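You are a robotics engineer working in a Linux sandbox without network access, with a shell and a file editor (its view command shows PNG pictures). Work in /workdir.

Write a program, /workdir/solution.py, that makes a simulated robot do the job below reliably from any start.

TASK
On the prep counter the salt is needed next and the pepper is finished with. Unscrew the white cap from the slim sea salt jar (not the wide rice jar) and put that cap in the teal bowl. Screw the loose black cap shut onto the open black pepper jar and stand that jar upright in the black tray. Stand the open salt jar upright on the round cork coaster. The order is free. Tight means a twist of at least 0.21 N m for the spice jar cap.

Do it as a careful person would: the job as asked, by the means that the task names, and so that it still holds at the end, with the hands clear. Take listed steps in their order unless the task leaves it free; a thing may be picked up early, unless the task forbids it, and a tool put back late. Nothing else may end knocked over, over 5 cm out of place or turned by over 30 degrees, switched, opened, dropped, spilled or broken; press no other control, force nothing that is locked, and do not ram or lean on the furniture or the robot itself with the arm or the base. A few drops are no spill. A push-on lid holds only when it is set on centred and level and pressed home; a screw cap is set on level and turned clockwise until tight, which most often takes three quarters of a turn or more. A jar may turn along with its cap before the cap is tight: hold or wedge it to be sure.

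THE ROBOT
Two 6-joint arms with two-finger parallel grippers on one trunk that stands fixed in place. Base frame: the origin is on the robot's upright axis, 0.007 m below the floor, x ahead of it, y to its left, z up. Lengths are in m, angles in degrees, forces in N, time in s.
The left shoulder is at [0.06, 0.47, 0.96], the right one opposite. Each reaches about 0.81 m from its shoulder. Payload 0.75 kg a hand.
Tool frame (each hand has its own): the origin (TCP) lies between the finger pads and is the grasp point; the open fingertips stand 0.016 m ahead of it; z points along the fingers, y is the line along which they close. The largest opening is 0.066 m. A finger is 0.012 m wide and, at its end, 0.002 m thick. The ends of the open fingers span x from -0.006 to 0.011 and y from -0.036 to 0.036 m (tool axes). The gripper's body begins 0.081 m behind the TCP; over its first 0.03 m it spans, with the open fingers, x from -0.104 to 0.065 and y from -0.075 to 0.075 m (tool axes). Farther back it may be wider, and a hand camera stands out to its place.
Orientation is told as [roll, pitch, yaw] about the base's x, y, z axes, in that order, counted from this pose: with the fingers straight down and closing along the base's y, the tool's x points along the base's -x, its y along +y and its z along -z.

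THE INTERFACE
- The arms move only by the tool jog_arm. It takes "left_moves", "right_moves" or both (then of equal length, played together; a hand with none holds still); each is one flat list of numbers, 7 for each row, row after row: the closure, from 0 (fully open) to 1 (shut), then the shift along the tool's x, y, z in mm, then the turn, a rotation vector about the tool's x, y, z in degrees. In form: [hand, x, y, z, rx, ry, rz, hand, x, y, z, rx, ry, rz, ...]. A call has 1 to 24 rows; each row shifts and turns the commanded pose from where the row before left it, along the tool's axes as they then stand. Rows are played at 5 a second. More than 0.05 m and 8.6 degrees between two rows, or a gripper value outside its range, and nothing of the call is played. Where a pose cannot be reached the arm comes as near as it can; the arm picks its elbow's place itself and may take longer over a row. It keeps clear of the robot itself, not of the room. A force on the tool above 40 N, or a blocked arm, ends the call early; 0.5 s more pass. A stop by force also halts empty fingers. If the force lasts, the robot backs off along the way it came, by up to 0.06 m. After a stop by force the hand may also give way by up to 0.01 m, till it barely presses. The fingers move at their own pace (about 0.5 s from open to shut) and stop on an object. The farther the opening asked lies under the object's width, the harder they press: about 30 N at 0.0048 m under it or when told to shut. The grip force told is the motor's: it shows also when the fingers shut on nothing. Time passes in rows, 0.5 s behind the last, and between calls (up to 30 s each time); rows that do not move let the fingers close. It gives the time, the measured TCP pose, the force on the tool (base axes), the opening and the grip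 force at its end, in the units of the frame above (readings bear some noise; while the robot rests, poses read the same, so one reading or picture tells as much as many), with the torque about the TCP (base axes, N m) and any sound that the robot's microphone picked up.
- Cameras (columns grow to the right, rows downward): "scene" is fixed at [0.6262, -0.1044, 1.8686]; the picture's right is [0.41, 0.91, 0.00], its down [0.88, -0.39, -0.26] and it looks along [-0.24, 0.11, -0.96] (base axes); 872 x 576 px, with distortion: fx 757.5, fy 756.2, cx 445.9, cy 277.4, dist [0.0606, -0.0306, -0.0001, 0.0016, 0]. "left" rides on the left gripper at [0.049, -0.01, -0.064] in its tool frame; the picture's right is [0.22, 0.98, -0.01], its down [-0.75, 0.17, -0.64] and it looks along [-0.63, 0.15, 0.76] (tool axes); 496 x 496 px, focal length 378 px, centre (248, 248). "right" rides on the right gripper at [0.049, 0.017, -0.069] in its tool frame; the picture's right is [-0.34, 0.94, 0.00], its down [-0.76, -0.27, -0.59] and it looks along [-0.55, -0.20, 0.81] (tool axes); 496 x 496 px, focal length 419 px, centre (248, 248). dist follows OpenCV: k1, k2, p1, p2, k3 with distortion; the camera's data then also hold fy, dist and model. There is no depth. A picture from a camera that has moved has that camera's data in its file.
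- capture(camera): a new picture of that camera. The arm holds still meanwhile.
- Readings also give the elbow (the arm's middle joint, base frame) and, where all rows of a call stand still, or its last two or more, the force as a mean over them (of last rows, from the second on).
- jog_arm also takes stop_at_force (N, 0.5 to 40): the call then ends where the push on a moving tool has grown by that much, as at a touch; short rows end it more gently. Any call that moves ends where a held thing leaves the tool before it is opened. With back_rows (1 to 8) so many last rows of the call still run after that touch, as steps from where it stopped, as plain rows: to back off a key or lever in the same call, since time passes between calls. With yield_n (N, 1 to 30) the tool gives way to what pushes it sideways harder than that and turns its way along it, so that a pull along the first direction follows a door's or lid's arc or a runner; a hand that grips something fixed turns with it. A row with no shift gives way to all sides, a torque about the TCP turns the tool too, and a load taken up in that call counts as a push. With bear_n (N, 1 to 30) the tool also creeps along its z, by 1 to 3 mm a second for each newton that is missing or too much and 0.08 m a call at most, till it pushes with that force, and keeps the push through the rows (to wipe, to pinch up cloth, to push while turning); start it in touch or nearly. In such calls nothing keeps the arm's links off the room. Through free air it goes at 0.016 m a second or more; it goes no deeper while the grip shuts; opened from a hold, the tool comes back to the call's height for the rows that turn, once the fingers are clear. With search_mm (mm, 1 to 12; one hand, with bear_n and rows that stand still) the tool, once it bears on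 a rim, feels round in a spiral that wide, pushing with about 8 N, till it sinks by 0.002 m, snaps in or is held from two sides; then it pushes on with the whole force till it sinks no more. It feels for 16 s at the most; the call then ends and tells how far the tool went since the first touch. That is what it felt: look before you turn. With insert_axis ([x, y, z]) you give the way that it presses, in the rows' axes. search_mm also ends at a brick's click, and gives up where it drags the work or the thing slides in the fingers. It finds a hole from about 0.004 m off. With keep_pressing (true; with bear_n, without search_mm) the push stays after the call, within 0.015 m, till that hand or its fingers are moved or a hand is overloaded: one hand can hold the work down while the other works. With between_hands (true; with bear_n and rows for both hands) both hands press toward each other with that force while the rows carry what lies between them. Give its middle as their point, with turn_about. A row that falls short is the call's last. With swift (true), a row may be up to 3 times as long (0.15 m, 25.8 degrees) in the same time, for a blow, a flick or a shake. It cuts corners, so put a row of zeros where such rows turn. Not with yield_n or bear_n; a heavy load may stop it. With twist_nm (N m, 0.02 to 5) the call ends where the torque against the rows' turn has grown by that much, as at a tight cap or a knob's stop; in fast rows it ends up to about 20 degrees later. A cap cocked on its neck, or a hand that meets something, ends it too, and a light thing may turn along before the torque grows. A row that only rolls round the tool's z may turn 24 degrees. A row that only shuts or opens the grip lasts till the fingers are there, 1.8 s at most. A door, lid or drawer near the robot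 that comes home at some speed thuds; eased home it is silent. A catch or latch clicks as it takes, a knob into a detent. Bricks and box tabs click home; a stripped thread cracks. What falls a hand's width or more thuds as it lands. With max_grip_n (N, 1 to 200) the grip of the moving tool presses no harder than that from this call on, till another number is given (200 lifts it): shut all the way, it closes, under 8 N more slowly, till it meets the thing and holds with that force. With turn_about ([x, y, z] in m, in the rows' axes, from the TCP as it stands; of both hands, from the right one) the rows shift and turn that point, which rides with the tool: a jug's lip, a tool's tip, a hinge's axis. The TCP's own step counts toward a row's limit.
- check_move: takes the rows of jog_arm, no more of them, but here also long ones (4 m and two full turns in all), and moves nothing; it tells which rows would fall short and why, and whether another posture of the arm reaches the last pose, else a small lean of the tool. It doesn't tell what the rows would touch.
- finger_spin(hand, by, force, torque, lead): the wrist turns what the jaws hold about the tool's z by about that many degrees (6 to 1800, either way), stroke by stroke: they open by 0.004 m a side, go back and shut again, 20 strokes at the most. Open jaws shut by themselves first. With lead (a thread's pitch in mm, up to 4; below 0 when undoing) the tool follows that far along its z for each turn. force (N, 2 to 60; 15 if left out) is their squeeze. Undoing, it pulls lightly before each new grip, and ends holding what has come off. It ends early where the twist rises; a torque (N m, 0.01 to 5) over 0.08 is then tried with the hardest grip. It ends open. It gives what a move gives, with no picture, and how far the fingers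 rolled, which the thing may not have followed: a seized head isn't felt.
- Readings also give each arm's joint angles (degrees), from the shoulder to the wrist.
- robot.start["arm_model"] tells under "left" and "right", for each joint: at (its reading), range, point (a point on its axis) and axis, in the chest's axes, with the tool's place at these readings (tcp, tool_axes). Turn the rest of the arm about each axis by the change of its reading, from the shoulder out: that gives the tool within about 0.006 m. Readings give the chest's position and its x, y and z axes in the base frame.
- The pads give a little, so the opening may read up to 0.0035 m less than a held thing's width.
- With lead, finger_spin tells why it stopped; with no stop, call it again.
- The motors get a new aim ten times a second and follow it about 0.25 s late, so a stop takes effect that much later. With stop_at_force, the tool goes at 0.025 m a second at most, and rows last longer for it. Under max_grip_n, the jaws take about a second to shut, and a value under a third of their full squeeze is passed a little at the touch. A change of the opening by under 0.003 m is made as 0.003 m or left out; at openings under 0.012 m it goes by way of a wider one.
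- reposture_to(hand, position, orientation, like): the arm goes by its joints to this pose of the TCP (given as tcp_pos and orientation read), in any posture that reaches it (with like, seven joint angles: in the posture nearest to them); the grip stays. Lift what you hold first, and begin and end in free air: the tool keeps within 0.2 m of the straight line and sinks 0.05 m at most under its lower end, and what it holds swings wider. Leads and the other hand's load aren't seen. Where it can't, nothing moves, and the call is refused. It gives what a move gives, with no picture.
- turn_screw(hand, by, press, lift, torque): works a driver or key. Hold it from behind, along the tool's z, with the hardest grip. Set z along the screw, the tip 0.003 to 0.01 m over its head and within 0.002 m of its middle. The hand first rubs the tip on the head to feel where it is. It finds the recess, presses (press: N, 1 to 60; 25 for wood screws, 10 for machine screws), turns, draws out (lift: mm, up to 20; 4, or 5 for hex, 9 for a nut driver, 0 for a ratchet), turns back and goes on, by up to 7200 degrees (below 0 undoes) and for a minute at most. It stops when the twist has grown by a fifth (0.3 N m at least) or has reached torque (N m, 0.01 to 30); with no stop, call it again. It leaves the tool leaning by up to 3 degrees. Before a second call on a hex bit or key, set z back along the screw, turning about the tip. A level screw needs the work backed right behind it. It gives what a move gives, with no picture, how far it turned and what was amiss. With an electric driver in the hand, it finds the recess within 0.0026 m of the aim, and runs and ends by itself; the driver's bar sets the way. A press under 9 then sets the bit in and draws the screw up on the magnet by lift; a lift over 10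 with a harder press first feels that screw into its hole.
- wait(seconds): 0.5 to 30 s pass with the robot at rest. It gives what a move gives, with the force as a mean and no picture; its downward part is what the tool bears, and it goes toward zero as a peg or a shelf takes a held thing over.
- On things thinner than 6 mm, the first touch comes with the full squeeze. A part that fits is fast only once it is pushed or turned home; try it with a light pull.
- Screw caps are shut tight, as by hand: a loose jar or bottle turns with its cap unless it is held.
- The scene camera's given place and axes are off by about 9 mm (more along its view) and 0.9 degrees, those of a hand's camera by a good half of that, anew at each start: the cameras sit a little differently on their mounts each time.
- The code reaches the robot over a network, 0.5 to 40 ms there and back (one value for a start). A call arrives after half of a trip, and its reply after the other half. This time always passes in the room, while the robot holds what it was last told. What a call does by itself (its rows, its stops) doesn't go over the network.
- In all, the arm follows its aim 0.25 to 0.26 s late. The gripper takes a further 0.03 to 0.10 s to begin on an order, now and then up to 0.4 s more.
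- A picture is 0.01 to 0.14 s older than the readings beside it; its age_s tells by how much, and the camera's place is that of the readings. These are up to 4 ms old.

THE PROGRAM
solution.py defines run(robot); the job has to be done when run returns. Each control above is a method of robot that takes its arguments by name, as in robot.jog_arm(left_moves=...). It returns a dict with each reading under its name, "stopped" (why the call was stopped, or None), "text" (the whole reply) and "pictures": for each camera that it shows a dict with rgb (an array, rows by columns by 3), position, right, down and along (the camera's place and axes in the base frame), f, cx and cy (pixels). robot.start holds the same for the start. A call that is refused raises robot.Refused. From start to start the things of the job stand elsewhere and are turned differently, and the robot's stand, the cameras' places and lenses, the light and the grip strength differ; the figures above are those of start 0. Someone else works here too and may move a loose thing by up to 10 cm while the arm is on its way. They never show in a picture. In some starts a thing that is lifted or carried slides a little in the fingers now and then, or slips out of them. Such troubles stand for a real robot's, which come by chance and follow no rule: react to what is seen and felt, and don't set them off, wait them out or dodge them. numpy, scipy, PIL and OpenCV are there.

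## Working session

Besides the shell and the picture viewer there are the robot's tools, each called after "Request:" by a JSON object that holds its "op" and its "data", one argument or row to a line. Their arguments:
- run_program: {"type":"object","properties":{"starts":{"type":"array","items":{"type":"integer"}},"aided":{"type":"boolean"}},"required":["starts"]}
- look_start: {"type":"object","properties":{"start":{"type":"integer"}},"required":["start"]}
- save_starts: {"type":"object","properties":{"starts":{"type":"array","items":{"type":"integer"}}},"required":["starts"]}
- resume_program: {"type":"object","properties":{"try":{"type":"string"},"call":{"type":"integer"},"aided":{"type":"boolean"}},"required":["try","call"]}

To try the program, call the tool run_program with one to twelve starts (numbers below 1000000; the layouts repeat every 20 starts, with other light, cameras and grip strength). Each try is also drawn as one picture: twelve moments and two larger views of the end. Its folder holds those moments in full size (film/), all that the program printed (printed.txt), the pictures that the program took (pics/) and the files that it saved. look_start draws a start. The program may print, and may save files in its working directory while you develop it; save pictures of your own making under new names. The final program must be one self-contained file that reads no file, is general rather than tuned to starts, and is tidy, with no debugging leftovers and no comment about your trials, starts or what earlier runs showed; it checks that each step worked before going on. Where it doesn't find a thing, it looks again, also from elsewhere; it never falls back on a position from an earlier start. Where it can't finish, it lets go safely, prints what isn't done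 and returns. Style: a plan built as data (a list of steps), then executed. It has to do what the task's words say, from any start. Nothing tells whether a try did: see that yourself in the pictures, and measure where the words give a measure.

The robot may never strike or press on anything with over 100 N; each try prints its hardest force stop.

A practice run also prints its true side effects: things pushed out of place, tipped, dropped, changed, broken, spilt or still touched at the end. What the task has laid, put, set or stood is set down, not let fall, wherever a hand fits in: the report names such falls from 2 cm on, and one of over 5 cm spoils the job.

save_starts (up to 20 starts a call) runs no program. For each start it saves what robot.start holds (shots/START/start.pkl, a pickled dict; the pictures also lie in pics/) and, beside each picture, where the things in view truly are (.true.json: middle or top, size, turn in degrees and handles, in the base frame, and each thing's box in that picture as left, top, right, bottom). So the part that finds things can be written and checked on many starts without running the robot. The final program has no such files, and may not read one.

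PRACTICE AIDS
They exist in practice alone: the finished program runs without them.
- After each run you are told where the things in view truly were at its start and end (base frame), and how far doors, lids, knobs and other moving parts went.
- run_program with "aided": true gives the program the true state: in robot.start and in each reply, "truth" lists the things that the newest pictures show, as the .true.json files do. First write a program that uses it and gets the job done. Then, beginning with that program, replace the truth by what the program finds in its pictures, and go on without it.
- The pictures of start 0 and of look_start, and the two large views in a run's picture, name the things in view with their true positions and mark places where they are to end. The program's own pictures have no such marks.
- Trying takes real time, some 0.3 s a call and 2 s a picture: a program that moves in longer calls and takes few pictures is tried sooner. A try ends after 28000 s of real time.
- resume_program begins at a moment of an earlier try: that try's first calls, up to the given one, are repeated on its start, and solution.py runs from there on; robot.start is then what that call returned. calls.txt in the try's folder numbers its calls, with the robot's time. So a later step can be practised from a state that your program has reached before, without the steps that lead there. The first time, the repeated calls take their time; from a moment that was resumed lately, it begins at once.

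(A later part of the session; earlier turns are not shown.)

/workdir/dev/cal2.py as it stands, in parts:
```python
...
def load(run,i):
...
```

```bash
cd /workdir && cat dev/p3_calib.py dev/p4_vision.py
```

```text
# ---------------------------------------------------------------- calibration

class Sighting:
    """Points of the counter that both the scene camera and a hand's camera show."""
    WOBBLE = np.array([0.0007] * 3 + [0.12] * 3)       # how far a hand's camera strays from any model
    BLUR = 0.025                                       # pixels, in the mean of all matches

    def __init__(self, arm, view, told, scene, points, pixels):
        self.arm, self.view, self.told, self.joints = arm, view, told, arm.joints()
        self.rays, self.pixels = (points - scene.position) @ scene.axes, pixels
        level = self.misses(points, view.position, view.axes)
        self.sway = np.array([self.misses(points, view.position + step[:3], turn(step[3:]) @ view.axes) - level
                              for step in np.diag(self.WOBBLE)]).T
        self.explain = np.linalg.solve(self.sway.T @ self.sway + np.eye(6), self.sway.T)

    def misses(self, points, position, axes):
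        misses = self.view.pixels((points - position) @ axes) - self.pixels
        return misses.ravel() / (self.BLUR * np.sqrt(len(points)))

    def errors(self, scene_frame, counter):
        """How far the camera is from where the model has it, then what is left in the pixels."""
        origin, rays = scene_frame[0], self.rays @ scene_frame[1].T
        camera = self.arm.camera_frame(self.told, self.joints)
        misses = self.misses(origin + rays * (counter - origin[2]) / rays[:, 2:], *camera)
        stray = self.explain @ misses
        return np.r_[stray, misses - self.sway @ stray]


class Calibration:
    """Finds the true joint angles, camera places and counter height.

    The hand cameras' pictures of the counter's speckles are matched to the scene
    camera's, and each hand camera is also set against its own fingers.
    """
    CELL = 0.0015
    PATCH = 10
    SCENE_SPREAD = [0.009, 0.009, 0.018, 0.7, 0.7, 0.7, 0.015]
    MOUNT_SPREAD = [0.005] * 3 + [0.4] * 3
    ARM_SPREAD = [1.5, 0.5, 0.7, 3, 3, 3] + MOUNT_SPREAD + [0.007, 0.007, 0.003]
    # Where a hand takes its pictures: x, y towards its own side, z, dip, roll.
    STATIONS = [(0.45, 0.4, 1.08, 100, -50), (0.3, 0.45, 1.12, 30, -160), (0.46, 0.1, 1.13, 30, -110),
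                (0.42, -0.13, 1.16, 15, -110), (0.36, -0.02, 1.09, 70, 0), (0.36, -0.13, 1.18, 30, 110),
                (0.42, 0.25, 1.13, 30, 110), (0.3, 0.2, 1.09, 90, 60), (0.38, 0.1, 1.08, 90, -20)]

    def __init__(self, scene, arms):
        self.scene, self.arms = scene, arms
        self.plane = at_height(grid(np.arange(0.22, 0.82, self.CELL), np.arange(-0.6, 0.6, self.CELL)),
                               COUNTER_GUESS)
        self.speckles = self.texture(scene)
        self.sightings = []
        self.pictures = {arm: [] for arm in arms}
        self.fingers = {}
        self.scene_frame = scene.position, scene.axes
        self.counter = COUNTER_GUESS

    def texture(self, view):
        flat = view.unwarp(np.log(view.grey + 20), self.plane)
        return np.clip(cv2.GaussianBlur(flat, (0, 0), 0.8) - cv2.GaussianBlur(flat, (0, 0), 3), -0.15, 0.15)

    def match_patches(self, view, reach, least):
        """Points of the scene camera's counter, and the pixels at which a hand's view shows them."""
        own, half = self.texture(view), self.PATCH
        padded = np.pad(self.speckles, reach)
        cells = grid(*[np.arange(half, size - half, half) for size in own.shape]).reshape(-1, 2)
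        centres = view.project(self.plane[cells[:, 0], cells[:, 1]])
        shown = view.inside(centres, 20)
        points, pixels = [], []
        for (row, column), pixel in zip(cells[shown], centres[shown]):
            patch = own[row - half:row + half + 1, column - half:column + half + 1]
            if patch.std() < 0.012:
                continue
            area = padded[row - half:row + half + 2 * reach + 1, column - half:column + half + 2 * reach + 1]
            scores = cv2.matchTemplate(area, patch, cv2.TM_CCOEFF_NORMED)
            _, best, _, (j, i) = cv2.minMaxLoc(scores)
            if best > least and 0 < min(i, j) and max(i, j) < 2 * reach:
                low, high = scores[[i - 1, i], [j, j - 1]], scores[[i + 1, i], [j, j + 1]]
                shift = np.array([i, j]) - reach + (high - low) / (2 * (2 * best - low - high) + 1e-9)
                points.append(self.plane[row, column] + at_height(shift * self.CELL, 0))
                pixels.append(pixel)
        return np.array(points), np.array(pixels)

    def add(self, arm, view):
        """Take in a picture of a hand's camera. Tells whether the counter was recognised in it."""
        told = view.position, view.axes
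        self.pictures[arm].append(view)
        for reach, least, slack in ((40, 0.5, 2.0), (6, 0.6, 1.0), (3, 0.7, 0.5)):
            points, pixels = self.match_patches(view, reach, least)
            if len(points) < 10:
                return False
            _, good = cv2.findHomography(pixels, points[:, :2] / self.CELL, cv2.RANSAC, slack)
            if good is None or good.sum() < 10:
                return False
            points, pixels = points[good.ravel() > 0], pixels[good.ravel() > 0]
            spin, shift = cv2.solvePnPRefineLM(points, pixels, view.lens, view.distortion,
                                               cv2.Rodrigues(view.axes.T)[0],
                                               (-view.axes.T @ view.position).reshape(3, 1))
            view.axes = cv2.Rodrigues(spin)[0].T
            view.position = -view.axes @ shift.ravel()
        if len(points) < 40 or length(view.position - told[0]) > 0.1:
            return False
        self.sightings.append(Sighting(arm, view, told, self.scene, points, pixels))
        return True

    @staticmethod
    def finger_outline(view, width, position, axes):
        """Pixels along the fingers' edges and their outward normals, for a camera at this mount."""
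        one = FINGER_EDGES + [0, width / 2, 0]
        edges = np.concatenate([one * [1, -1, 1], one[:, ::-1]])
        share = np.linspace(0.15, 0.85, 10)[:, None]
        points = edges[:, :1] * (1 - share) + edges[:, 1:] * share
        pixels = view.pixels((points - position[..., None, None, :]) @ axes)
        normals = (pixels[..., -1:, ::-1] - pixels[..., :1, ::-1]) * [1, -1]
        return pixels, normals / length(normals)[..., None]

    def finger_errors(self, arm, mount_error):
        view, width, found, good = self.fingers[arm]
        pixels, normals = self.finger_outline(view, width, *arm.true_mount(mount_error))
        return soften(((found - pixels) * normals).sum(-1)[good] / 0.6)

    def find_fingers(self, arm):
        """Find the open fingers' edges in the blend of a hand's pictures."""
        view, width = self.pictures[arm][0], float(arm.read("width"))
        blend = cv2.GaussianBlur(np.mean([shot.grey for shot in self.pictures[arm]], 0), (0, 0), 1)
        shifts = grid(*[np.arange(-0.015, 0.0151, 0.0015)] * 3).reshape(-1, 3)
        pixels, normals = self.finger_outline(view, width, arm.mount[0] + shifts, arm.mount[1])
        rise = sample(np.sqrt(blend), pixels + 5 * normals) - sample(np.sqrt(blend), pixels - 5 * normals)
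        error = np.r_[shifts[np.clip(rise, -3, 3).mean((1, 2)).argmax()], 0, 0, 0]
        for reach in (9, 5, 3):
            pixels, normals = self.finger_outline(view, width, *arm.true_mount(error))
            found, rise = strongest_edges(blend, pixels, normals, reach)
            self.fingers[arm] = view, width, found, (rise > 10) & view.inside(found)
            error = least_squares(lambda e: np.r_[self.finger_errors(arm, e), e / self.MOUNT_SPREAD],
                                  error, x_scale=self.MOUNT_SPREAD).x
        return error

    def apply(self, values):
        self.scene_frame = self.scene.position + values[:3], turn(values[3:6]) @ self.scene.axes
        self.counter = COUNTER_GUESS + values[6]
        for arm, own in zip(self.arms, values[7:].reshape(len(self.arms), -1)):
            arm.offsets, arm.mount_error, arm.shift = np.split(own, [6, 12])

    def solve(self):
        """Fit everything to all the pictures, leaving out any that does not agree with the rest."""
        spread = np.array(self.SCENE_SPREAD + self.ARM_SPREAD * len(self.arms))
        guess = np.concatenate([np.zeros(7)] + [np.pad(self.find_fingers(arm), (6, 3)) for arm in self.arms])

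        def errors(scaled):
            self.apply(scaled * spread)
            return np.concatenate([scaled] + [self.finger_errors(arm, arm.mount_error) for arm in self.arms]
                                  + [each.errors(self.scene_frame, self.counter) for each in self.sightings])

        while all(sum(each.arm is arm for each in self.sightings) >= 4 for arm in self.arms):
            self.apply(least_squares(errors, guess / spread, method="lm", ftol=1e-4).x * spread)
            misfits = [length(each.errors(self.scene_frame, self.counter)[:6]) for each in self.sightings]
            if max(misfits) < 6:
                return
            del self.sightings[int(np.argmax(misfits))]
        raise Setback("the hand cameras did not recognise the counter")


# ---------------------------------------------------------------- finding things

def ramp(value, zero, one):
    return np.clip((value - zero) / (one - zero), 0, 1)


def mean_seen(values):
    """The mean of those samples that are in sight."""
    seen = np.isfinite(values)
    return np.where(seen, values, 0).sum(0) / np.maximum(seen.sum(0), 1)


class Probe:
    """Reads a view all round each cell of a level grid; colours are relative to the counter's."""
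    BORDER = 0.115
    COUNTER = grid(np.arange(0.34, 0.58, 0.004), np.arange(-0.45, 0.45, 0.004))

    def __init__(self, view, counter, height, area, cell):
        self.cell, self.pad = cell, int(self.BORDER / cell)
        plane = grid(*[np.arange(low - self.pad * cell, high + self.pad * cell, cell)
                       for low, high in zip(*area)])
        self.cells = plane[self.pad:-self.pad, self.pad:-self.pad]
        shown = at_height(self.COUNTER, counter)
        colours = view.unwarp(view.rgb, shown)[view.sees(shown)]
        if len(colours) < 200:
            colours = view.rgb[view.clear > 0.5]
        colours = colours[np.argsort(colours.sum(1))[len(colours) // 3:]]
        points = at_height(plane, counter + height)
        flat = (view.unwarp(view.rgb, points) + np.float32(4)) / (np.median(colours, 0) + 4).astype(np.float32)
        flat[~view.sees(points)] = np.nan
        self.light = flat.mean(2)
        self.red = np.log(flat[..., 0] / flat[..., 1])
        self.yellow = np.log(flat[..., 1] / flat[..., 2])
        self.in_sight = 1.0

    def at(self, layer, offsets):
        rows, columns = self.cells.shape[:2]
        corners = np.round(offsets[:, :2] / self.cell).astype(int) + self.pad
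        values = np.stack([layer[i:i + rows, j:j + columns] for i, j in corners])
        self.in_sight = np.isfinite(values).mean(0)
        return values

    def rings(self, layer, *radii):
        return self.at(layer, np.concatenate([circle(radius, count=24) for radius in radii]))

    def disc(self, radius):
        """Brightness of a disc, its unevenness, and its surroundings' brightness relative to it."""
        inner = self.rings(self.light, 0.25 * radius, 0.55 * radius, 0.8 * radius)
        level = mean_seen(inner) + 1e-3
        return level, mean_seen(abs(inner - level)), self.rings(self.light, radius + 0.004) / level

    def patch(self, layer, radius):
        """How well a disc is filled with a colour that ends at its edge."""
        inner = mean_seen(self.rings(layer, 0.3 * radius, 0.6 * radius, 0.88 * radius))
        return inner * (1 - mean_seen(self.rings(layer, 1.1 * radius + 0.002)))


def white_disc(probe, radius):
    tint = np.hypot(*[mean_seen(probe.rings(layer, radius / 2)) for layer in (probe.red, probe.yellow)])
    level, uneven, around = probe.disc(radius)
    return (ramp(level, 0.9, 1.1) * ramp(uneven, 0.07, 0.015) * ramp(tint, 0.2, 0.12)
            * mean_seen(ramp(around, 0.98, 0.9)))


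def black_disc(probe, radius):
    tint = np.hypot(*[mean_seen(probe.rings(layer, radius / 2)) for layer in (probe.red, probe.yellow)])
    level, uneven, around = probe.disc(radius)
    return (ramp(level, 0.85, 0.65) * ramp(uneven, 0.045, 0.012) * ramp(tint, 0.35, 0.2)
            * mean_seen(ramp(around, 1.1, 1.35)))


def dark_ring(probe, radius):
    ring = np.fmin(probe.rings(probe.light, radius - 0.0025), probe.rings(probe.light, radius - 0.0015))
    inner = probe.rings(probe.light, radius - 0.007, radius - 0.012) / (mean_seen(ring) + 1e-3)
    tint = np.hypot(*[mean_seen(probe.rings(layer, radius - 0.002)) for layer in (probe.red, probe.yellow)])
    around = probe.rings(probe.light, radius + 0.004) / ring
    return (mean_seen(ramp(ring, 0.8, 0.55)) * ramp(mean_seen(ramp(inner, 1.05, 1.25)), -0.1, 0.25)
            * ramp(tint, 0.35, 0.2) * mean_seen(ramp(around, 1.05, 1.35)))


def coloured_disc(probe, radius):
    return probe.patch(ramp(abs(probe.red), 0.27, 0.36), radius)


def cork_disc(probe, radius):
    return probe.patch(ramp(probe.yellow, 0.1, 0.2) * ramp(probe.red, 0.34, 0.26) * ramp(probe.red, -0.04, 0.02),
                       radius)


def teal_rim(probe, radius):
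    inner = mean_seen(ramp(probe.rings(probe.light, 0.6 * radius, 0.75 * radius), 0.7, 0.95))
    rim = np.fmin.reduce([probe.rings(probe.red, radius + step) for step in np.arange(-0.004, 0.0041, 0.001)])
    return inner * mean_seen(ramp(rim, -0.06, -0.16))


def tray_outline(inset, yaw=0.0):
    """Points round the tray's rim, drawn in by `inset`."""
    along, across = np.linspace(-0.055, 0.055, 7), np.linspace(-0.035, 0.035, 5)
    half = np.r_[np.c_[along, np.full(7, 0.055 - inset)], np.c_[np.full(5, 0.075 - inset), across]]
    return at_height(np.r_[half, -half], 0) @ about_z(yaw).T


def black_oblong(probe, _, yaw):
    dark = ramp(probe.light, 0.6, 0.4)
    inner = mean_seen(probe.at(dark, np.r_[tray_outline(0.005, yaw), circle(0.025, count=8)]))
    return inner * (1 - mean_seen(probe.at(dark, tray_outline(-0.007, yaw))))


@dataclass(frozen=True)
class Kind:
    """What a thing measures, and the mark by which it is known."""
    name: str
    radius: float
    height: float
    mark: object
    mark_radius: float
    mark_height: float


SALT = Kind("salt jar", 0.021, 0.096, white_disc, 0.0191, 0.096)
OPEN_SALT = Kind("open salt jar", 0.021, 0.093, dark_ring, 0.0196, 0.076)
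WHITE_CAP = Kind("white cap", 0.0195, 0.016, white_disc, 0.0191, 0.016)
PEPPER = Kind("pepper jar", 0.023, 0.103, dark_ring, 0.0214, 0.0843)
SHUT_PEPPER = Kind("shut pepper jar", 0.023, 0.106, black_disc, 0.0205, 0.106)
BLACK_CAP = Kind("black cap", 0.021, 0.018, black_disc, 0.0205, 0.018)
COASTER = Kind("coaster", 0.0485, 0.007, cork_disc, 0.0485, 0.007)
BOWL = Kind("bowl", 0.062, 0.054, teal_rim, 0.061, 0.053)
TRAY = Kind("tray", 0.087, 0.03, black_oblong, 0.087, 0.028)
BYSTANDERS = (Kind("rice jar", 0.0465, 0.113, white_disc, 0.0465, 0.113),
              Kind("lentil jar", 0.0465, 0.113, coloured_disc, 0.0465, 0.113),
              Kind("other spice jar", 0.023, 0.106, coloured_disc, 0.021, 0.106))
WORKTOP = np.array([[0.24, -0.52], [0.82, 0.46]])


@dataclass
class Place:
    """Where a thing stands: the middle of its foot."""
    position: np.ndarray
    yaw: float = 0.0
    score: float = 1.0


def detect(view, counter, kind, area=WORKTOP, floor=0.0, in_sight=0.7, least=0.5):
    """All places in an area at which a view shows a kind of thing, the best first."""
    probe = Probe(view, counter, floor + kind.mark_height, area, 0.0015 if kind.radius < 0.03 else 0.002)
    if kind is TRAY:
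        turned = np.stack([kind.mark(probe, kind.mark_radius, yaw) * (probe.in_sight >= in_sight)
                           for yaw in range(0, 180, 5)])
        scores, yaws = turned.max(0), 5.0 * turned.argmax(0)
    else:
        scores = kind.mark(probe, kind.mark_radius) * (probe.in_sight >= in_sight)
        yaws = np.zeros_like(scores)
    places = []
    while scores.max() > least and len(places) < 4:
        best = np.unravel_index(scores.argmax(), scores.shape)
        distance = length(probe.cells - probe.cells[best])
        weights = np.maximum(scores - 0.9 * scores[best], 0) * (distance < kind.radius)
        centre = (probe.cells * weights[..., None]).sum((0, 1)) / weights.sum()
        places.append(Place(at_height(centre, counter + floor), yaws[best], scores[best]))
        scores[distance < 1.5 * kind.radius] = 0
    return places


def bare_counter(view, counter, cells):
    """Which cells of a grid show nothing but the counter's speckles."""
    probe = Probe(view, counter, 0.0, (cells[0, 0], cells[-1, -1]), 0.002)
    light = np.log(np.nan_to_num(probe.light, nan=1.0))
    grain = abs(cv2.GaussianBlur(light, (0, 0), 0.7) - cv2.medianBlur(light, 5))
    grain = ndimage.median_filter(grain, 9)
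    typical = np.median(sample(grain, ((Probe.COUNTER - cells[0, 0]) / probe.cell + probe.pad)[..., ::-1]))
    plain = (np.hypot(probe.red, probe.yellow) < 0.15) & (abs(cv2.blur(light, (5, 5)) + 0.15) < 0.55)
    bare = cv2.blur((plain & (grain > 0.45 * typical)).astype(np.float32), (7, 7))
    return sample(bare, ((cells - cells[0, 0]) / probe.cell + probe.pad)[..., ::-1]) > 0.5


def cap_edges(kind, towards):
    """A cap's outline, from its top's middle, for a camera that lies `towards`.

    Gives points and, for each, the way to its brighter side.
    """
    outward = circle(1.0, count=72)
    facing = outward @ towards > kind.mark_radius
    points = kind.mark_radius * outward
    if kind.mark is white_disc:
        return points[~facing], -outward[~facing]
    return points - BLACK_CAP.height * facing[:, None] * UP, outward


def ring_edges(kind, _):
    """Both edges of the dark ring at an open jar's shoulder, as in cap_edges."""
    outward = circle(1.0, count=72)
    return np.r_[kind.mark_radius * outward, 0.82 * kind.mark_radius * outward], np.r_[outward, -outward]


def measure(views, kind, foot):
    """Where a thing's foot is, from the edges of its mark in close views; None if they do not fit."""
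    edges = ring_edges if kind.mark is dark_ring else cap_edges
    start = foot + kind.mark_height * UP
    spread = np.array([0.01, 0.01, 0.003, 0.02])        # of the place, and of the size as a share
    values = np.zeros(4)
    for reach in (0.003, 0.002, 0.001):
        matches, expected = [], 0
        for view in views:
            centre = start + values[:3]
            points, brighter = edges(kind, view.position - centre)
            where = centre + points * (1 + values[3])
            pixels = view.project(where)
            normals = (view.project(where + 1e-4 * np.cross(UP, brighter)) - pixels)[:, ::-1] * [-1, 1]
            normals /= length(normals)[:, None]
            scale = view.lens[0, 0] / length(view.position - centre)
            image = np.sqrt(cv2.GaussianBlur(view.grey, (0, 0), 1))
            found, rise = strongest_edges(image, pixels, normals, reach * scale)
            good = view.sees(where) & (rise > 0.2)
            expected += view.sees(where).sum()
            matches.append((view, points[good], found[good], normals[good] / (0.0002 * scale)))

        def errors(trial):
            misses = [((view.project(start + trial[:3] + points * (1 + trial[3])) - found) * normals).sum(1)
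                      for view, points, found, normals in matches]
            return np.r_[3 * trial / spread, soften(np.concatenate(misses))]

        values = least_squares(errors, values, x_scale=spread).x
    agreeing = (abs(errors(values)[4:]) < 1.5).sum()
    trace("measure", kind.name, values * 1000, agreeing, expected)
    return foot + values[:3] if agreeing >= max(15, 0.45 * expected) else None
```

```bash
cd /workdir && cat dev/x_common.py dev/x8.py dev/lib.py dev/show.py dev/tdet.py
```

```text
import pickle
np.set_printoptions(precision=2,suppress=True,linewidth=200)
class Exp:
    def __init__(s,robot):
        for n in('right','left'):
            if n not in robot.start['pictures']: robot.start['pictures'][n]=robot.capture(camera=n)['pictures'][n]
        s.robot=robot; s.truth=[]; s.rd=dict(robot.start); s.R,s.L=s.arms=[Arm(robot,n,s.rd) for n in('right','left')]; s.log=[]
    def park(s,a): a.swing(Pose(np.array([.3,a.shoulder[1],1.15])))
    def calib(s):
        for a in s.arms: s.park(a)
        pic=s.robot.capture(camera='scene')['pictures']['scene']
        c=s.cal=Calibration(View(pic),s.arms)
        for a in s.arms:
            for x,y,z,dip,roll in c.STATIONS:
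                a.swing(Pose(np.array([x,-a.side*y,z]),dip,a.side*roll)); a.play([a.aim])
                c.add(a,View(s.robot.capture(camera=a.name)['pictures'][a.name]))
            s.park(a)
        c.solve(); s.z=c.counter
        print('CAL',(c.counter,[x.tolist() for x in c.scene_frame],[(a.offsets.tolist(),a.mount_error.tolist(),a.shift.tolist()) for a in s.arms])); print(np.array([length(x.errors(c.scene_frame,c.counter)[:6]) for x in c.sightings]))
    def look(s,a,tag=''):
        n=a.name if a else 'scene'
        r=s.robot.capture(camera=n); v=View(r['pictures'][n]); s.truth=r.get('truth')
        v.position,v.axes=a.camera_frame((v.position,v.axes),a.joints()) if a else s.cal.scene_frame
        for b in s.arms:
            for q in b.solids()[:2 if b is a else None]: v.hide(q)
        s.log.append(dict(tag=tag,cam=n,counter=s.z,view=dict(v.__dict__,grey=None,clear=v.clear>0),truth=s.truth,frames={b.name:b.frame() for b in s.arms},widths={b.name:b.read('width') for b in s.arms}))
        return v
    def get(s,size,near=None):
        l=[t for t in s.rd['truth']+s.truth if 'size' in t and len(t['size'])==3 and abs(t['size'][0]-size[0])<.0011 and abs(t['size'][2]-size[1])<.0011]
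        if near is not None: l.sort(key=lambda t:round(length(np.array(t['centre'][:2])-near[:2]),1))
        return l[0] if l else None
    def say(s,a,tag=''):
        p,R=a.frame(); print(tag,a.name,s.rd['t'],'err',(p-a.goal.position)*1000,turn_vector(R@a.axes_at(a.goal).T).round(1),'F',a.read('ft_force'),'T',a.read('torque'),'w',a.read('width')*1000,a.read('gripper_force'),a.stopped)
    def tell(s,*ts):
        print('    ',[(t['centre'],t['yaw'],t['tilt']) for t in ts if t])
    def relay(s,a,src,dst,dip=50,h=.055,dz=0):
        g=Pose(at_height(src,s.z+h),dip); a.swing(g.raised(.1)); a.settle(.002); a.glide(g.raised(.07)); a.settle(.001); s.look(a,'hoverjar'); s.look(None,'hoverjar')
        a.creep(g,.03); s.say(a,'at'); a.set_opening(0); s.say(a,'grip'); s.look(a,'gripjar')
        d=Pose(at_height(dst,s.z+h+dz),dip)
        a.glide(g.raised(.03+dz)); s.say(a,'lift'); a.glide(d.raised(.03)); s.say(a,'over'); s.look(a,'carryjar'); s.look(None,'carryjar'); a.creep(d.raised(.005)); s.say(a)
        for k in range(5):
            a.glide(a.goal.raised(-.002)); s.say(a,'down')
        a.set_opening(.066); s.say(a,'open'); a.glide(d.raised(.1))
    def hold(s,a,xy,dip=12):
        cam=a.mount[0]; c,sn=cos_sin(dip); h=(cam[0]+.018)*c-(.017-cam[2])*sn+.006; print('hold h',h,cam,a.mount_error)
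        g=Pose(at_height(np.array(xy[:2])-.004*np.array(cos_sin(a.bearing(xy))),s.z+h),dip)
        a.swing(g.raised(.13)); s.say(a,'swung'); print(a.joints()); a.glide(g.raised(.07)); a.settle(.001); s.look(None,'hoverhold'); a.creep(g,.025); s.say(a,'hold'); print(a.joints()); s.look(a,'hold'); a.set_opening(0); s.say(a,'held'); s.look(a,'held')
def run(robot):
    s=Exp(robot); R,L=s.arms
    try:
        CAL=(np.float64(0.8994412950668794), [[0.7154180247719836, -0.08509342579439402, 2.349221612448927], [[0.20471650264403257, 0.9604712471955787, -0.18864288180518612], [0.9787976995185239, -0.19953526770505736, 0.04626813546185348], [0.006798305850809078, -0.19411506961707203, -0.9809552093674403]]], [([0.8317193843475608, -0.17939158043452877, -0.7336497987427797, 0.21944396628634869, -1.6464896053920708, -0.7876198156936567], [-0.0006561970929079339, 0.003967808136863799, 0.0007577238585821822, -0.13213276461916518, -0.30270893101523366, -0.2995587151015278], [-0.00858996342148048, -0.005021279788979001, -0.0007114300703574795]), ([1.4400930681736432, -0.3159981834838971, -0.10901040948020545, -2.8115795840996576, 4.243169590505299, -2.7611880223519223], [0.002169089725193742, 0.0012227968105382942, -0.0038710176328557713, 0.01620460975700738, 0.08917006266543606, 0.014448382695473992], [0.004224085287184004, 0.0004807812830780561, 0.00030568784127239844])])
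        class c: scene_frame=[np.array(x) for x in CAL[1]]
        s.cal=c; s.z=CAL[0]
        for a,q in zip(s.arms,CAL[2]): a.offsets,a.mount_error,a.shift=map(np.array,q)
        PJ,PC=(.046,.103),(.042,.018); off=np.array([-.005,.0,0]); C=np.array([.418,-.079,.907]); TR=np.array([.382,.187,.9]); W=np.array([.385,-.165,.949])+off; W2=at_height(W,s.z); mid=107.4; roll=65
        def fine(a,kind,p,views):
            p=at_height(p,s.z); d=[detect(v,s.z,kind,np.array([p[:2]-.015,p[:2]+.015]),least=.05,in_sight=.5) for v in views]; print([((k[0].position-p)*1000,k[0].score) for k in d if k])
            q=np.mean([k[0].position for k in d if k and k[0].score>.4] or [p],0)
            for v in views: measure([v],kind,q)
            m=measure(views,kind,q); return q if m is None else m
        R.swing(Pose(at_height(C+off,s.z+.13),90,roll+90)); R.settle(.001); V=[s.look(R,'hovercap')]; R.glide(Pose(at_height(C+off,s.z+.06),90,roll+90)); R.settle(); V.append(s.look(R,'hovercap')); s.look(None)
        C2=fine(R,BLACK_CAP,C+off,V); print('cap',(C2-C-off)*1000)
        g=Pose(at_height(C2,s.z+.019),90,roll+90); R.set_opening(.056); R.creep(g); s.say(R,'atcap'); s.look(R,'atcap'); R.set_opening(0); s.say(R,'grip'); s.look(R,'gripcap'); s.tell(s.get(PC,C))
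        R.glide(g.raised(.115)); R.settle(.001); s.say(R,'lifted'); s.look(R,'liftcap'); s.tell(s.get(PC,C)); s.park(R); s.look(R,'liftcap')
        s.hold(L,W2)
        R.swing(Pose(at_height(W-.05*at_height(cos_sin(R.bearing(W)),0),s.z+.19),90,mid-40)); R.glide(Pose(at_height(W2,s.z+.16),90,mid-40)); R.settle(); V=[]
        for r in(mid+40,mid-140,mid-40): R.roll_to(r); V.append(s.look(R,'capring')); s.look(L,'capring')
        W2=fine(R,PEPPER,W2,V); print('ring',(W2-W)*1000); s.tell(s.get(PJ,W))
        g=Pose(at_height(W2,s.z+.110),90,mid-40)
        R.creep(g.raised(.016)); s.say(R,'above'); s.look(R,'above'); s.look(L,'above'); s.tell(s.get(PJ,W),s.get(PC,W))
        R.creep(g.raised(.008)); s.say(R,'in'); s.look(L,'in'); s.tell(s.get(PJ,W),s.get(PC,W))
        for k in range(5):
            R.glide(R.goal.raised(-.002)); s.say(R,'down'); s.look(L,'down'); s.tell(s.get(PJ,W),s.get(PC,W))
        done=False
        for k in range(9):
            R.set_opening(0)
            for j in range(1,9):
                R.roll_to(mid-40+10*j,5); lag=R.aim[5]-R.joints()[5]; print('   ',k,j,'lag %.1f'%lag,'Tz',R.read('torque')[2],'z %.1f'%((R.frame()[0][2]-s.z)*1000),[(t['centre'][2],t['yaw'],t['tilt']) for t in (s.get(PJ,W),s.get(PC,W)) if t],s.rd['text'][s.rd['text'].find('sound'):][:60] if 'sound' in s.rd['text'] else '')
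                if lag>2.2: done=True; break
            s.look(L,'screwed'); R.set_opening(.054); s.tell(s.get(PJ,W),s.get(PC,W))
            if done: break
            R.roll_to(mid-40)
        R.glide(R.goal.raised(.06)); s.look(R,'shut'); s.look(L,'shut'); s.park(R)
        L.set_opening(.066); L.glide(L.goal.raised(.13)); s.look(None)
        W=np.array(s.get(PJ,W)['centre'])+off; g=Pose(at_height(W,s.z+.055),45); L.swing(g.raised(.1)); L.settle(.001); s.look(L,'hovershut'); L.creep(g,.03); L.set_opening(0); s.say(L,'grip'); s.look(L,'gripshut')
        d=Pose(at_height(TR+off,s.z+.055),45); L.glide(g.raised(.06),d.raised(.06)); s.look(L,'overtray'); s.look(None,'overtray'); L.creep(d.raised(.012))
        for k in range(7): L.glide(L.goal.raised(-.002)); s.say(L,'down'); s.tell(s.get(PJ,TR))
        L.set_opening(.066); L.glide(d.raised(.1)); s.look(L,'placed'); s.park(L); s.look(None,'survey'); s.tell(s.get(PJ,TR))
        SJ,SC=(.042,.093),(.039,.016); W=np.array([.375,.04,s.z]); v=s.look(None); S=detect(v,s.z,SALT)[0].position; B=detect(v,s.z,BOWL)[0].position; K=at_height(np.array([.536,-.111,0])+off,s.z)
        s.relay(R,S,W,32); s.park(R); W=detect(s.look(None,'survey'),s.z,SALT)[0].position
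        s.hold(R,W); mid=L.bearing(W)-R.bearing(W); g=Pose(at_height(W,s.z+.099),90,mid+40)
        L.swing(Pose(at_height(W-.08*at_height(cos_sin(L.bearing(W)),0),s.z+.17),90,mid+40)); L.glide(g.raised(.03)); L.settle(.001); W=fine(L,SALT,W,[s.look(L,'hoversalt')]); g=Pose(at_height(W,s.z+.099),90,mid+40)
        L.set_opening(.052); L.creep(g,.03)
        for k in range(6):
            L.set_opening(0); L.roll_to(mid-40,10)
            if k<5: L.set_opening(.05); L.roll_to(mid+40)
        L.glide(g.raised(.03),pace=.004); s.look(L,'lifted'); s.look(R,'lifted'); L.glide(Pose(at_height(W-.08*at_height(cos_sin(L.bearing(W)),0),s.z+.17),90,mid-40)); s.park(L); s.look(R,'opensalt'); s.look(None,'opensalt')
        dip=[d for d in range(85,20,-2) if L.reaches(Pose(at_height(B,s.z+.12),d+2))][0]; print('dip',dip)
        d=Pose(at_height(B,s.z+.04),dip); L.swing(d.raised(.08)); L.settle(.002); s.look(L,'overbowl'); s.look(None,'overbowl')
        for k in range(16):
            L.glide(L.goal.raised(-.005)); s.say(L,'bowl'); s.tell(s.get(SC))
            if L.frame()[0][2]-L.goal.position[2]>.005: break
        s.look(L,'inbowl'); s.look(None,'inbowl'); L.set_opening(.05); L.glide(d.raised(.08)); s.park(L); s.look(None,'bowl'); s.tell(s.get(SC))
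        R.set_opening(.066); R.glide(R.goal.raised(.13)); s.park(R); s.look(None,'opensalt')
        L.swing(Pose(at_height(W-.05*at_height(cos_sin(L.bearing(W)),0),s.z+.17),90,0)); L.play([L.aim]); s.look(L,'opensalt'); L.glide(g.raised(.03)); s.look(L,'opensalt'); L.roll_to(60);  s.look(L,'opensalt'); L.glide(Pose(at_height(W-.05*at_height(cos_sin(L.bearing(W)),0),s.z+.17),90,60)); s.park(L)
        s.relay(R,W,K,45,dz=.007); s.park(R); s.look(None,'end')
        for a,p in((R,K),(L,B),(L,TR)):
            a.swing(Pose(at_height(p-(.2 if p is B else .09)*at_height(cos_sin(a.bearing(p)),0),s.z+.18),80,0)); a.play([a.aim]); s.look(a,'end'); s.park(a)
    finally:
        pickle.dump(s.log,open('log.pkl','wb')); print(' '*3000)
import glob,pickle,json,sys,time
for _f in sorted(glob.glob('/workdir/dev/p[0-9]_*.py')): exec(compile(open(_f).read(),_f,'exec'))
np.set_printoptions(precision=2,suppress=True,linewidth=200)
def mkview(d):
    v=View.__new__(View); v.__dict__.update(d); v.grey=v.rgb.astype(np.float32).mean(2)
    if v.clear is None: v.clear=np.ones(v.grey.shape,np.float32)
    v.clear=v.clear.astype(np.float32)
    return v
def draw(im,v,P,col=(255,0,0),k=1):
    for u in v.project(P).reshape(-1,2):
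        if abs(u).max()<3000: cv2.circle(im,(int(((u[0]+.5)*k-.5)*16),int(((u[1]+.5)*k-.5)*16)),14,col,-1,cv2.LINE_AA,4)
def sheet(ims,n,f='view/g.png'):
    ims=list(ims)
    while len(ims)%n: ims.append(ims[0]*0)
    cv2.imwrite('/workdir/'+f,np.vstack([np.hstack(ims[j:j+n]) for j in range(0,len(ims),n)])[:,:,::-1])
def logview(e):
    v=mkview(e['view'])
    if e['cam']!='scene' and e['view']['clear'] is None:
        p,R=e['frames'][e['cam']]
        for s in finger_solids(e['widths'][e['cam']]): v.hide(p+s@R.T)
    return v
def crop(v,p,size=.14,out=250,marks=()):
    u=v.project(p); s=v.lens[0,0]/length(v.position-p); k=out/(size*s)
    im=v.rgb.copy(); im[v.clear<.5,2]=np.maximum(im[v.clear<.5,2],90)
    im=cv2.warpAffine(im,np.array([[k,0,out/2-k*u[0]],[0,k,out/2-k*u[1]]]),(out,out),flags=cv2.INTER_CUBIC)
    for P,col in marks:
        for q in (v.project(P).reshape(-1,2)-u)*k+out/2:
            if abs(q).max()<2000: cv2.circle(im,(int(q[0]*16),int(q[1]*16)),12,col,-1,cv2.LINE_AA,4)
    return im
exec(open('dev/lib.py').read())
L=pickle.load(open(sys.argv[1]+'/log.pkl','rb')); idx=[int(a) for a in sys.argv[2:]] or range(len(L)); ims=[]
for i in idx:
    e=L[i]; v=mkview(e['view']); im=v.rgb
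    if e['cam']=='scene': im=np.ascontiguousarray(v.unwarp(v.rgb,at_height(grid(np.arange(.2,.8,.0015),np.arange(-.35,.25,.0015)),e['counter'])))
    im=cv2.resize(im,(372,372),interpolation=cv2.INTER_AREA); cv2.putText(im,f"{i} {e['cam']} {e['tag']}",(2,14),0,.5,(255,255,0)); ims.append(im)
sheet(ims,4)
exec(open('dev/lib.py').read())
ims=[]
for i in map(int,sys.argv[1:]):
    s=pickle.load(open(f'shots/{i}/start.pkl','rb'));T=json.load(open(f'shots/{i}/pics/000_scene.true.json'))['things']; z=T[0]['foot_top_z'][0]
    v=View(s['pictures']['scene']); out=f'{i:3d}';t0=time.time()
    c=detect(v,z,COASTER,least=.2)[0]; off=c.position[:2]-T[5]['centre'][:2]; v.position[:2]-=off
    for k,j in((SALT,0),(PEPPER,3),(BLACK_CAP,6),(COASTER,5),(BOWL,2),(TRAY,4)):
        P=detect(v,z,k,least=.1); d=[length(p.position[:2]-T[j]['centre'][:2]) for p in P]
        out+=' | %s %.2f %.2f %2.0f'%(k.name[:4],max([p.score for p,e in zip(P,d) if e<.015]+[0]),max([p.score for p,e in zip(P,d) if e>=.015]+[0]),min(d+[.099])*1000)
    for k in BYSTANDERS: out+=' |'+','.join('%.0f'%(p.score*100) for p in detect(v,z,k,least=.35))
    print(out,'%.1fs'%(time.time()-t0))
    cells=grid(np.arange(.2,.8,.004),np.arange(-.6,.6,.004)); b=bare_counter(v,z,cells); im=v.unwarp(v.rgb,at_height(cells,z)); im[b,1]=255; ims.append(im)
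sheet(ims,5)
```

```bash
cd /workdir && python3 dev/tdet.py $(seq 0 19) 2>&1 | tail -20; cat shots/11/pics/000_scene.true.json | head -c 3000; cat runs/013_start11/printed.txt | grep -v settle | cut -c1-260 | head -60
```

```text
  0 | salt 1.00 0.54  1 | pepp 0.95 0.79  3 | blac 0.91 0.51  2 | coas 1.00 0.38  0 | bowl 1.00 0.14  1 | tray 0.82 0.58  6 |100,42,40,39 |46,43 |100,86 2.9s
  1 | salt 1.00 0.48  2 | pepp 0.94 1.00  2 | blac 0.67 0.58  2 | coas 1.00 0.73  0 | bowl 1.00 0.14  1 | tray 0.88 0.44  4 |100 |46,37,36 |100,100,45,44 2.7s
  2 | salt 1.00 0.58  3 | pepp 0.00 0.69 99 | blac 0.63 0.59  3 | coas 0.93 0.44  0 | bowl 0.99 0.33  5 | tray 0.64 0.50  6 |100 |93,46,42 |100,73,42,41 2.8s
  3 | salt 1.00 0.59  6 | pepp 0.82 0.71  6 | blac 0.77 0.36  2 | coas 1.00 0.59  0 | bowl 1.00 0.13  8 | tray 0.87 0.55 12 |96 |56,44,44,42 |100,93,50,50 2.8s
  4 | salt 0.00 0.55 99 | pepp 0.00 0.97 99 | blac 0.00 0.75 99 | coas 0.82 0.54  5 | bowl 0.00 1.00 99 | tray 0.00 0.94 99 |100,63,37 |63,50,49,48 |79,67,48,48 3.0s
  5 | salt 1.00 0.66  1 | pepp 0.90 0.92  5 | blac 0.50 0.58  0 | coas 1.00 1.00  0 | bowl 1.00 0.26  2 | tray 0.80 0.48  6 |100,45 |43 |100,100,42 2.7s
  6 | salt 1.00 0.51  2 | pepp 0.69 0.84  4 | blac 0.60 0.69  2 | coas 1.00 0.36  0 | bowl 0.98 0.32  4 | tray 0.67 0.55 10 |100,60,46,41 |67,40 |100,99,49,42 2.8s
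  7 | salt 1.00 0.58  5 | pepp 1.00 0.89  7 | blac 0.72 0.41  3 | coas 1.00 0.96  0 | bowl 0.98 0.28  8 | tray 0.79 0.68  9 |95,38,37 |65,43,40,36 |98,87,51,49 2.7s
  8 | salt 1.00 0.52  2 | pepp 0.67 0.71  4 | blac 0.40 0.50  3 | coas 1.00 0.44  0 | bowl 1.00 0.15  2 | tray 0.81 0.47  4 |100,60,51,42 |86,46,46,45 |91,70,68,51 2.7s
  9 | salt 0.98 0.41  6 | pepp 0.88 0.98  3 | blac 0.60 0.37  2 | coas 0.80 0.53  0 | bowl 0.96 0.18  5 | tray 0.81 0.40  4 |99 |53,46,43 |96,69,48,46 2.7s
 10 | salt 1.00 0.45  2 | pepp 0.96 0.63  4 | blac 0.93 0.42  0 | coas 1.00 0.50  0 | bowl 1.00 0.16  2 | tray 0.66 0.45  3 |100 |59,44,37 |100,100,47,47 2.7s
 11 | salt 1.00 0.53  4 | pepp 0.00 0.76 99 | blac 0.86 0.63  3 | coas 1.00 0.63  0 | bowl 1.00 0.39  4 | tray 0.89 0.67  3 |100,40 |84,42 |100,100,50,36 2.6s
 12 | salt 1.00 0.51  1 | pepp 0.00 0.74 99 | blac 0.80 0.43  1 | coas 1.00 0.93  0 | bowl 0.95 0.28  2 | tray 0.85 0.64  0 |95,58,43,35 |81,48,43 |82,71,49,42 2.7s
 13 | salt 1.00 0.56  2 | pepp 0.98 0.78  3 | blac 0.86 0.42  2 | coas 1.00 0.62  0 | bowl 1.00 0.17  4 | tray 0.69 0.61  6 |100,44 |63,46,44,42 |100,91,52,51 2.9s
 14 | salt 0.98 0.62  3 | pepp 0.00 0.67 99 | blac 0.90 0.60  2 | coas 0.99 0.45  0 | bowl 1.00 0.37  3 | tray 0.92 0.49  2 |100,44 |99,61,57,45 |100,73,49,48 2.7s
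 15 | salt 1.00 0.60  1 | pepp 0.86 0.77  6 | blac 0.00 0.47 99 | coas 1.00 0.46  0 | bowl 0.98 0.14  4 | tray 0.66 0.57  2 |100,42 |76,50,45,44 |79,71,49,45 2.7s
 16 | salt 1.00 0.60  2 | pepp 0.92 0.60  3 | blac 0.00 0.58 99 | coas 1.00 0.84  0 | bowl 1.00 0.16  0 | tray 0.79 0.45  3 |76 |60,47,40 |100,100,57,57 2.7s
 17 | salt 1.00 0.50  4 | pepp 0.94 0.91  6 | blac 0.53 0.59  4 | coas 1.00 0.90  0 | bowl 1.00 0.14  4 | tray 0.75 0.49  5 |100,36 |43 |100,100 2.6s
 18 | salt 1.00 0.57  3 | pepp 0.83 0.74  5 | blac 0.00 0.44 99 | coas 0.91 0.66  0 | bowl 0.99 0.30  3 | tray 0.90 0.57  4 |70 |90,58,50,48 |92,71,50,49 2.6s
 19 | salt 1.00 0.52  4 | pepp 0.86 0.77  5 | blac 0.49 0.41  5 | coas 1.00 0.88  0 | bowl 1.00 0.37  3 | tray 0.89 0.49  3 |100,58,45 |82,42,36 |100,99,50,49 2.8s
{"time_s": 0.0, "things": [{"name": "spice jar", "centre": [0.522, 0.098, 0.944], "size": [0.042, 0.042, 0.093], "yaw": 87.0, "tilt": 0, "foot_top_z": [0.898, 0.991], "box": [506, 304, 531, 329]}, {"name": "spice jar cap", "centre": [0.522, 0.098, 0.986], "size": [0.039, 0.039, 0.016], "yaw": 87.0, "tilt": 0, "foot_top_z": [0.978, 0.994], "box": [510, 299, 533, 321]}, {"name": "bowl", "centre": [0.702, 0.124, 0.924], "size": [0.123, 0.12, 0.053], "yaw": -111.0, "tilt": 0, "foot_top_z": [0.898, 0.951], "box": [523, 373, 592, 443]}, {"name": "spice jar", "centre": [0.443, -0.223, 0.949], "size": [0.046, 0.046, 0.103], "yaw": 151.0, "tilt": 0, "foot_top_z": [0.898, 1.001], "box": [325, 294, 355, 326]}, {"name": "takeout tray", "centre": [0.382, 0.187, 0.913], "size": [0.15, 0.11, 0.03], "yaw": 102.0, "tilt": 0, "foot_top_z": [0.898, 0.928], "box": [502, 198, 591, 274]}, {"name": "coaster", "centre": [0.536, -0.111, 0.901], "size": [0.096, 0.096, 0.007], "yaw": 29.0, "tilt": 0, "foot_top_z": [0.898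, 0.904], "box": [385, 323, 436, 374]}, {"name": "spice jar cap", "centre": [0.418, -0.079, 0.907], "size": [0.042, 0.042, 0.018], "yaw": -120.0, "tilt": 0, "foot_top_z": [0.898, 0.916], "box": [403, 273, 426, 296]}, {"name": "orange half", "centre": [0.604, 0.626, 0.927], "size": [0.071, 0.071, 0.035], "yaw": -37.0, "tilt": 0, "foot_top_z": [0.909, 0.944], "box": [782, 281, 824, 319]}, {"name": "spice jar cap", "centre": [0.652, 0.021, 0.995], "size": [0.042, 0.042, 0.018], "yaw": -94.0, "tilt": 0, "foot_top_z": [0.986, 1.004], "box": [483, 377, 509, 403]}, {"name": "rice jar lid", "centre": [0.675, -0.071, 1.003], "size": [0.093, 0.093, 0.016], "yaw": -94.0, "tilt": 0, "foot_top_z": [0.995, 1.011], "box": [420, 387, 475, 443]}, {"name": "orange half", "centre": [0.657, 0.687, 0.927], "size": [0.071, 0.071, 0.035], "yaw": -37.0, "tilt": 0, "foot_top_z": [0.909, 0.944], "box": [823, 302, 865, 340]}]}[(array([0.59, 1.26, 0.  ]), np.float64(0.5154281714872749))]
measure black cap [-0.13  0.25  2.58 19.27] 57 72
measure black cap [0.13 0.53 2.07 9.48] 63 72
measure black cap [-0.65 -0.34 -0.39 34.43] 116 144
cap [-0.06  0.91 -7.95]
atcap right 236.1 err [ 1.73 -1.41 -1.26] [-0.2 -0.2 -0.7] F [19.7 21.1  0.8] T [-0.19  0.07 -0.03] w 56.0 0.1 None
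grip right 237.5 err [ 1.3  -1.65 -1.06] [-0.2 -0.2 -0.6] F [ 8.7  8.8 -0.4] T [ 0.07 -0.06  0.  ] w 41.300000000000004 33.1 None
     [([0.419, -0.08, 0.907], -120.0, 0)]
lifted right 241.8 err [ 0.8   0.32 -0.26] [ 0.1 -0.1  0. ] F [13.5 15.1  7.6] T [-0.28  0.28 -0.07] w 41.300000000000004 33.1 None
     [([0.42, -0.077, 1.023], -119.0, 0)]
hold h 0.0570549703142183 [ 0.05 -0.01 -0.06] [ 0.    0.   -0.    0.02  0.09  0.01]
swung left 247.3 err [  0.35   0.8  -12.92] [ 1.4  0.7 -0. ] F [-7.7 16.6 -1.6] T [0.17 0.14 0.03] w 65.8 0.0 None
[-64.91  34.11  67.14   0.    -1.52   5.6 ]
hold left 273.9 err [-0.22 -0.13 -0.29] [ 0.  -0.1 -0. ] F [  6.9 -16.3  -3.7] T [0.36 0.22 0.08] w 65.8 0.1 None
[-65.04  42.9   76.06   2.7  -20.81   3.  ]
held left 275.3 err [-0.13 -0.1  -0.29] [ 0.2 -0.3 -0.1] F [  4.7 -13.5  -0.7] T [-0.47 -0.11  0.03] w 43.7 32.7 None
[(array([2.17, 0.83, 0.  ]), np.float64(0.7059417486075795)), (array([0.64, 2.3 , 0.  ]), np.float64(0.722292612955304)), (array([-2.43,  3.  ,  0.  ]), np.float64(0.6809494835989816))]
measure pepper jar [-1.97 -0.84 -0.57 -3.88] 29 109
measure pepper jar [ 1.91 -0.62  2.4  14.03] 34 97
measure pepper jar [-2.11 -0.42 -0.02  0.09] 29 105
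measure pepper jar [-2.03 -0.88 -1.45  2.7 ] 73 304
ring [  0.13   2.05 -49.56]
     [([0.385, -0.165, 0.949], 159.0, 0)]
above right 309.5 err [0.32 0.2  0.04] [ 0.1 -0.1 -0. ] F [ 1.4  1.1 -5. ] T [-0.33  0.24 -0.03] w 41.300000000000004 33.4 None
     [([0.385, -0.165, 0.949], 159.0, 0), ([0.384, -0.163, 1.015], -36.0, 0)]
in right 320.5 err [-0.33 -0.1  -5.52] [-0.5  0.8 -0.3] F [-2.8 -0.6 24.7] T [-0.15  0.31 -0.01] w 41.5 32.7 None
     [([0.385, -0.165, 0.949], 159.0, 0), ([0.381, -0.162, 1.004], -40.0, 26)]
down right 321.5 err [ 0.07 -0.09 -4.01] [-0.5  0.8 -0.4] F [ 6.2  5.9 34.8] T [-0.33  0.43 -0.1 ] w 41.5 33.1 None
     [([0.386, -0.165, 0.949], 159.0, 0), ([0.382, -0.162, 1.003], -40.0, 25)]
                                                                                                                                                                                                                                                                    
Traceback (most recent call last):
  File "solution.py", line 845, in run
    R.glide(R.goal.raised(-.002)); s.say(R,'down'); s.look(L,'down'); s.tell(s.get(PJ,W),s.get(PC,W))
    ~~~~~~~^^^^^^^^^^^^^^^^^^^^^^
  File "solution.py", line 342, in glide
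    raise Setback(f"the {self.name} arm fell short: {self.stopped or 'out of reach'}")
<run_path>.Setback: the right arm fell short: stopped in row 2 (right hand): the force on the tool passed its limit at 40 N (the readings are from after the stop); the commanded pose is now the measured one
```

View /workdir/start0/pics/000_scene.png

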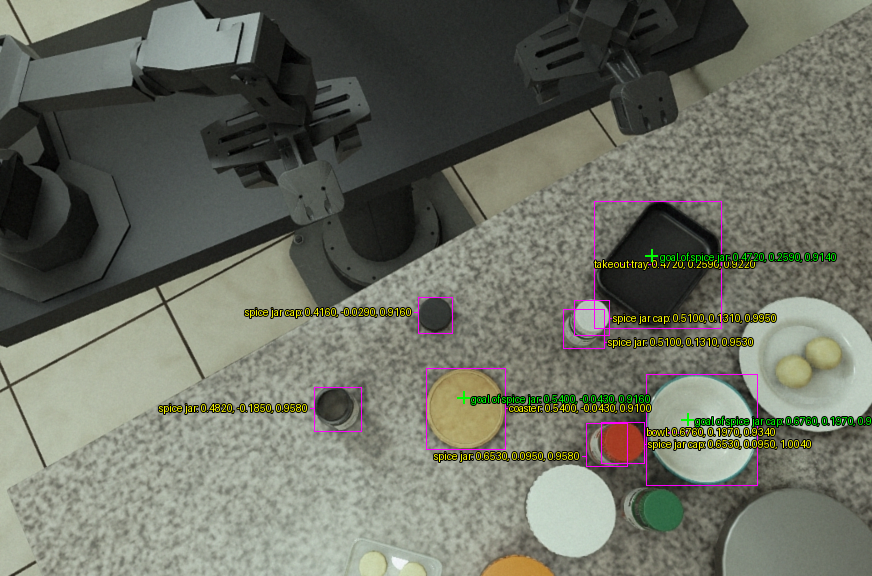

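```bash
cd /workdir && python3 - <<'E'
import pickle
L=pickle.load(open('runs/013_start11/log.pkl','rb'))
print([(i,e['cam'],e['tag']) for i,e in enumerate(L)])
E
python3 dev/show.py runs/013_start11 1 4 5 6 9 10 11 12 14 16 17 18
```

```text
[(0, 'right', 'hovercap'), (1, 'right', 'hovercap'), (2, 'scene', ''), (3, 'right', 'atcap'), (4, 'right', 'gripcap'), (5, 'right', 'liftcap'), (6, 'right', 'liftcap'), (7, 'scene', 'hoverhold'), (8, 'left', 'hold'), (9, 'left', 'held'), (10, 'right', 'capring'), (11, 'left', 'capring'), (12, 'right', 'capring'), (13, 'left', 'capring'), (14, 'right', 'capring'), (15, 'left', 'capring'), (16, 'right', 'above'), (17, 'left', 'above'), (18, 'left', 'in'), (19, 'left', 'down')]
```

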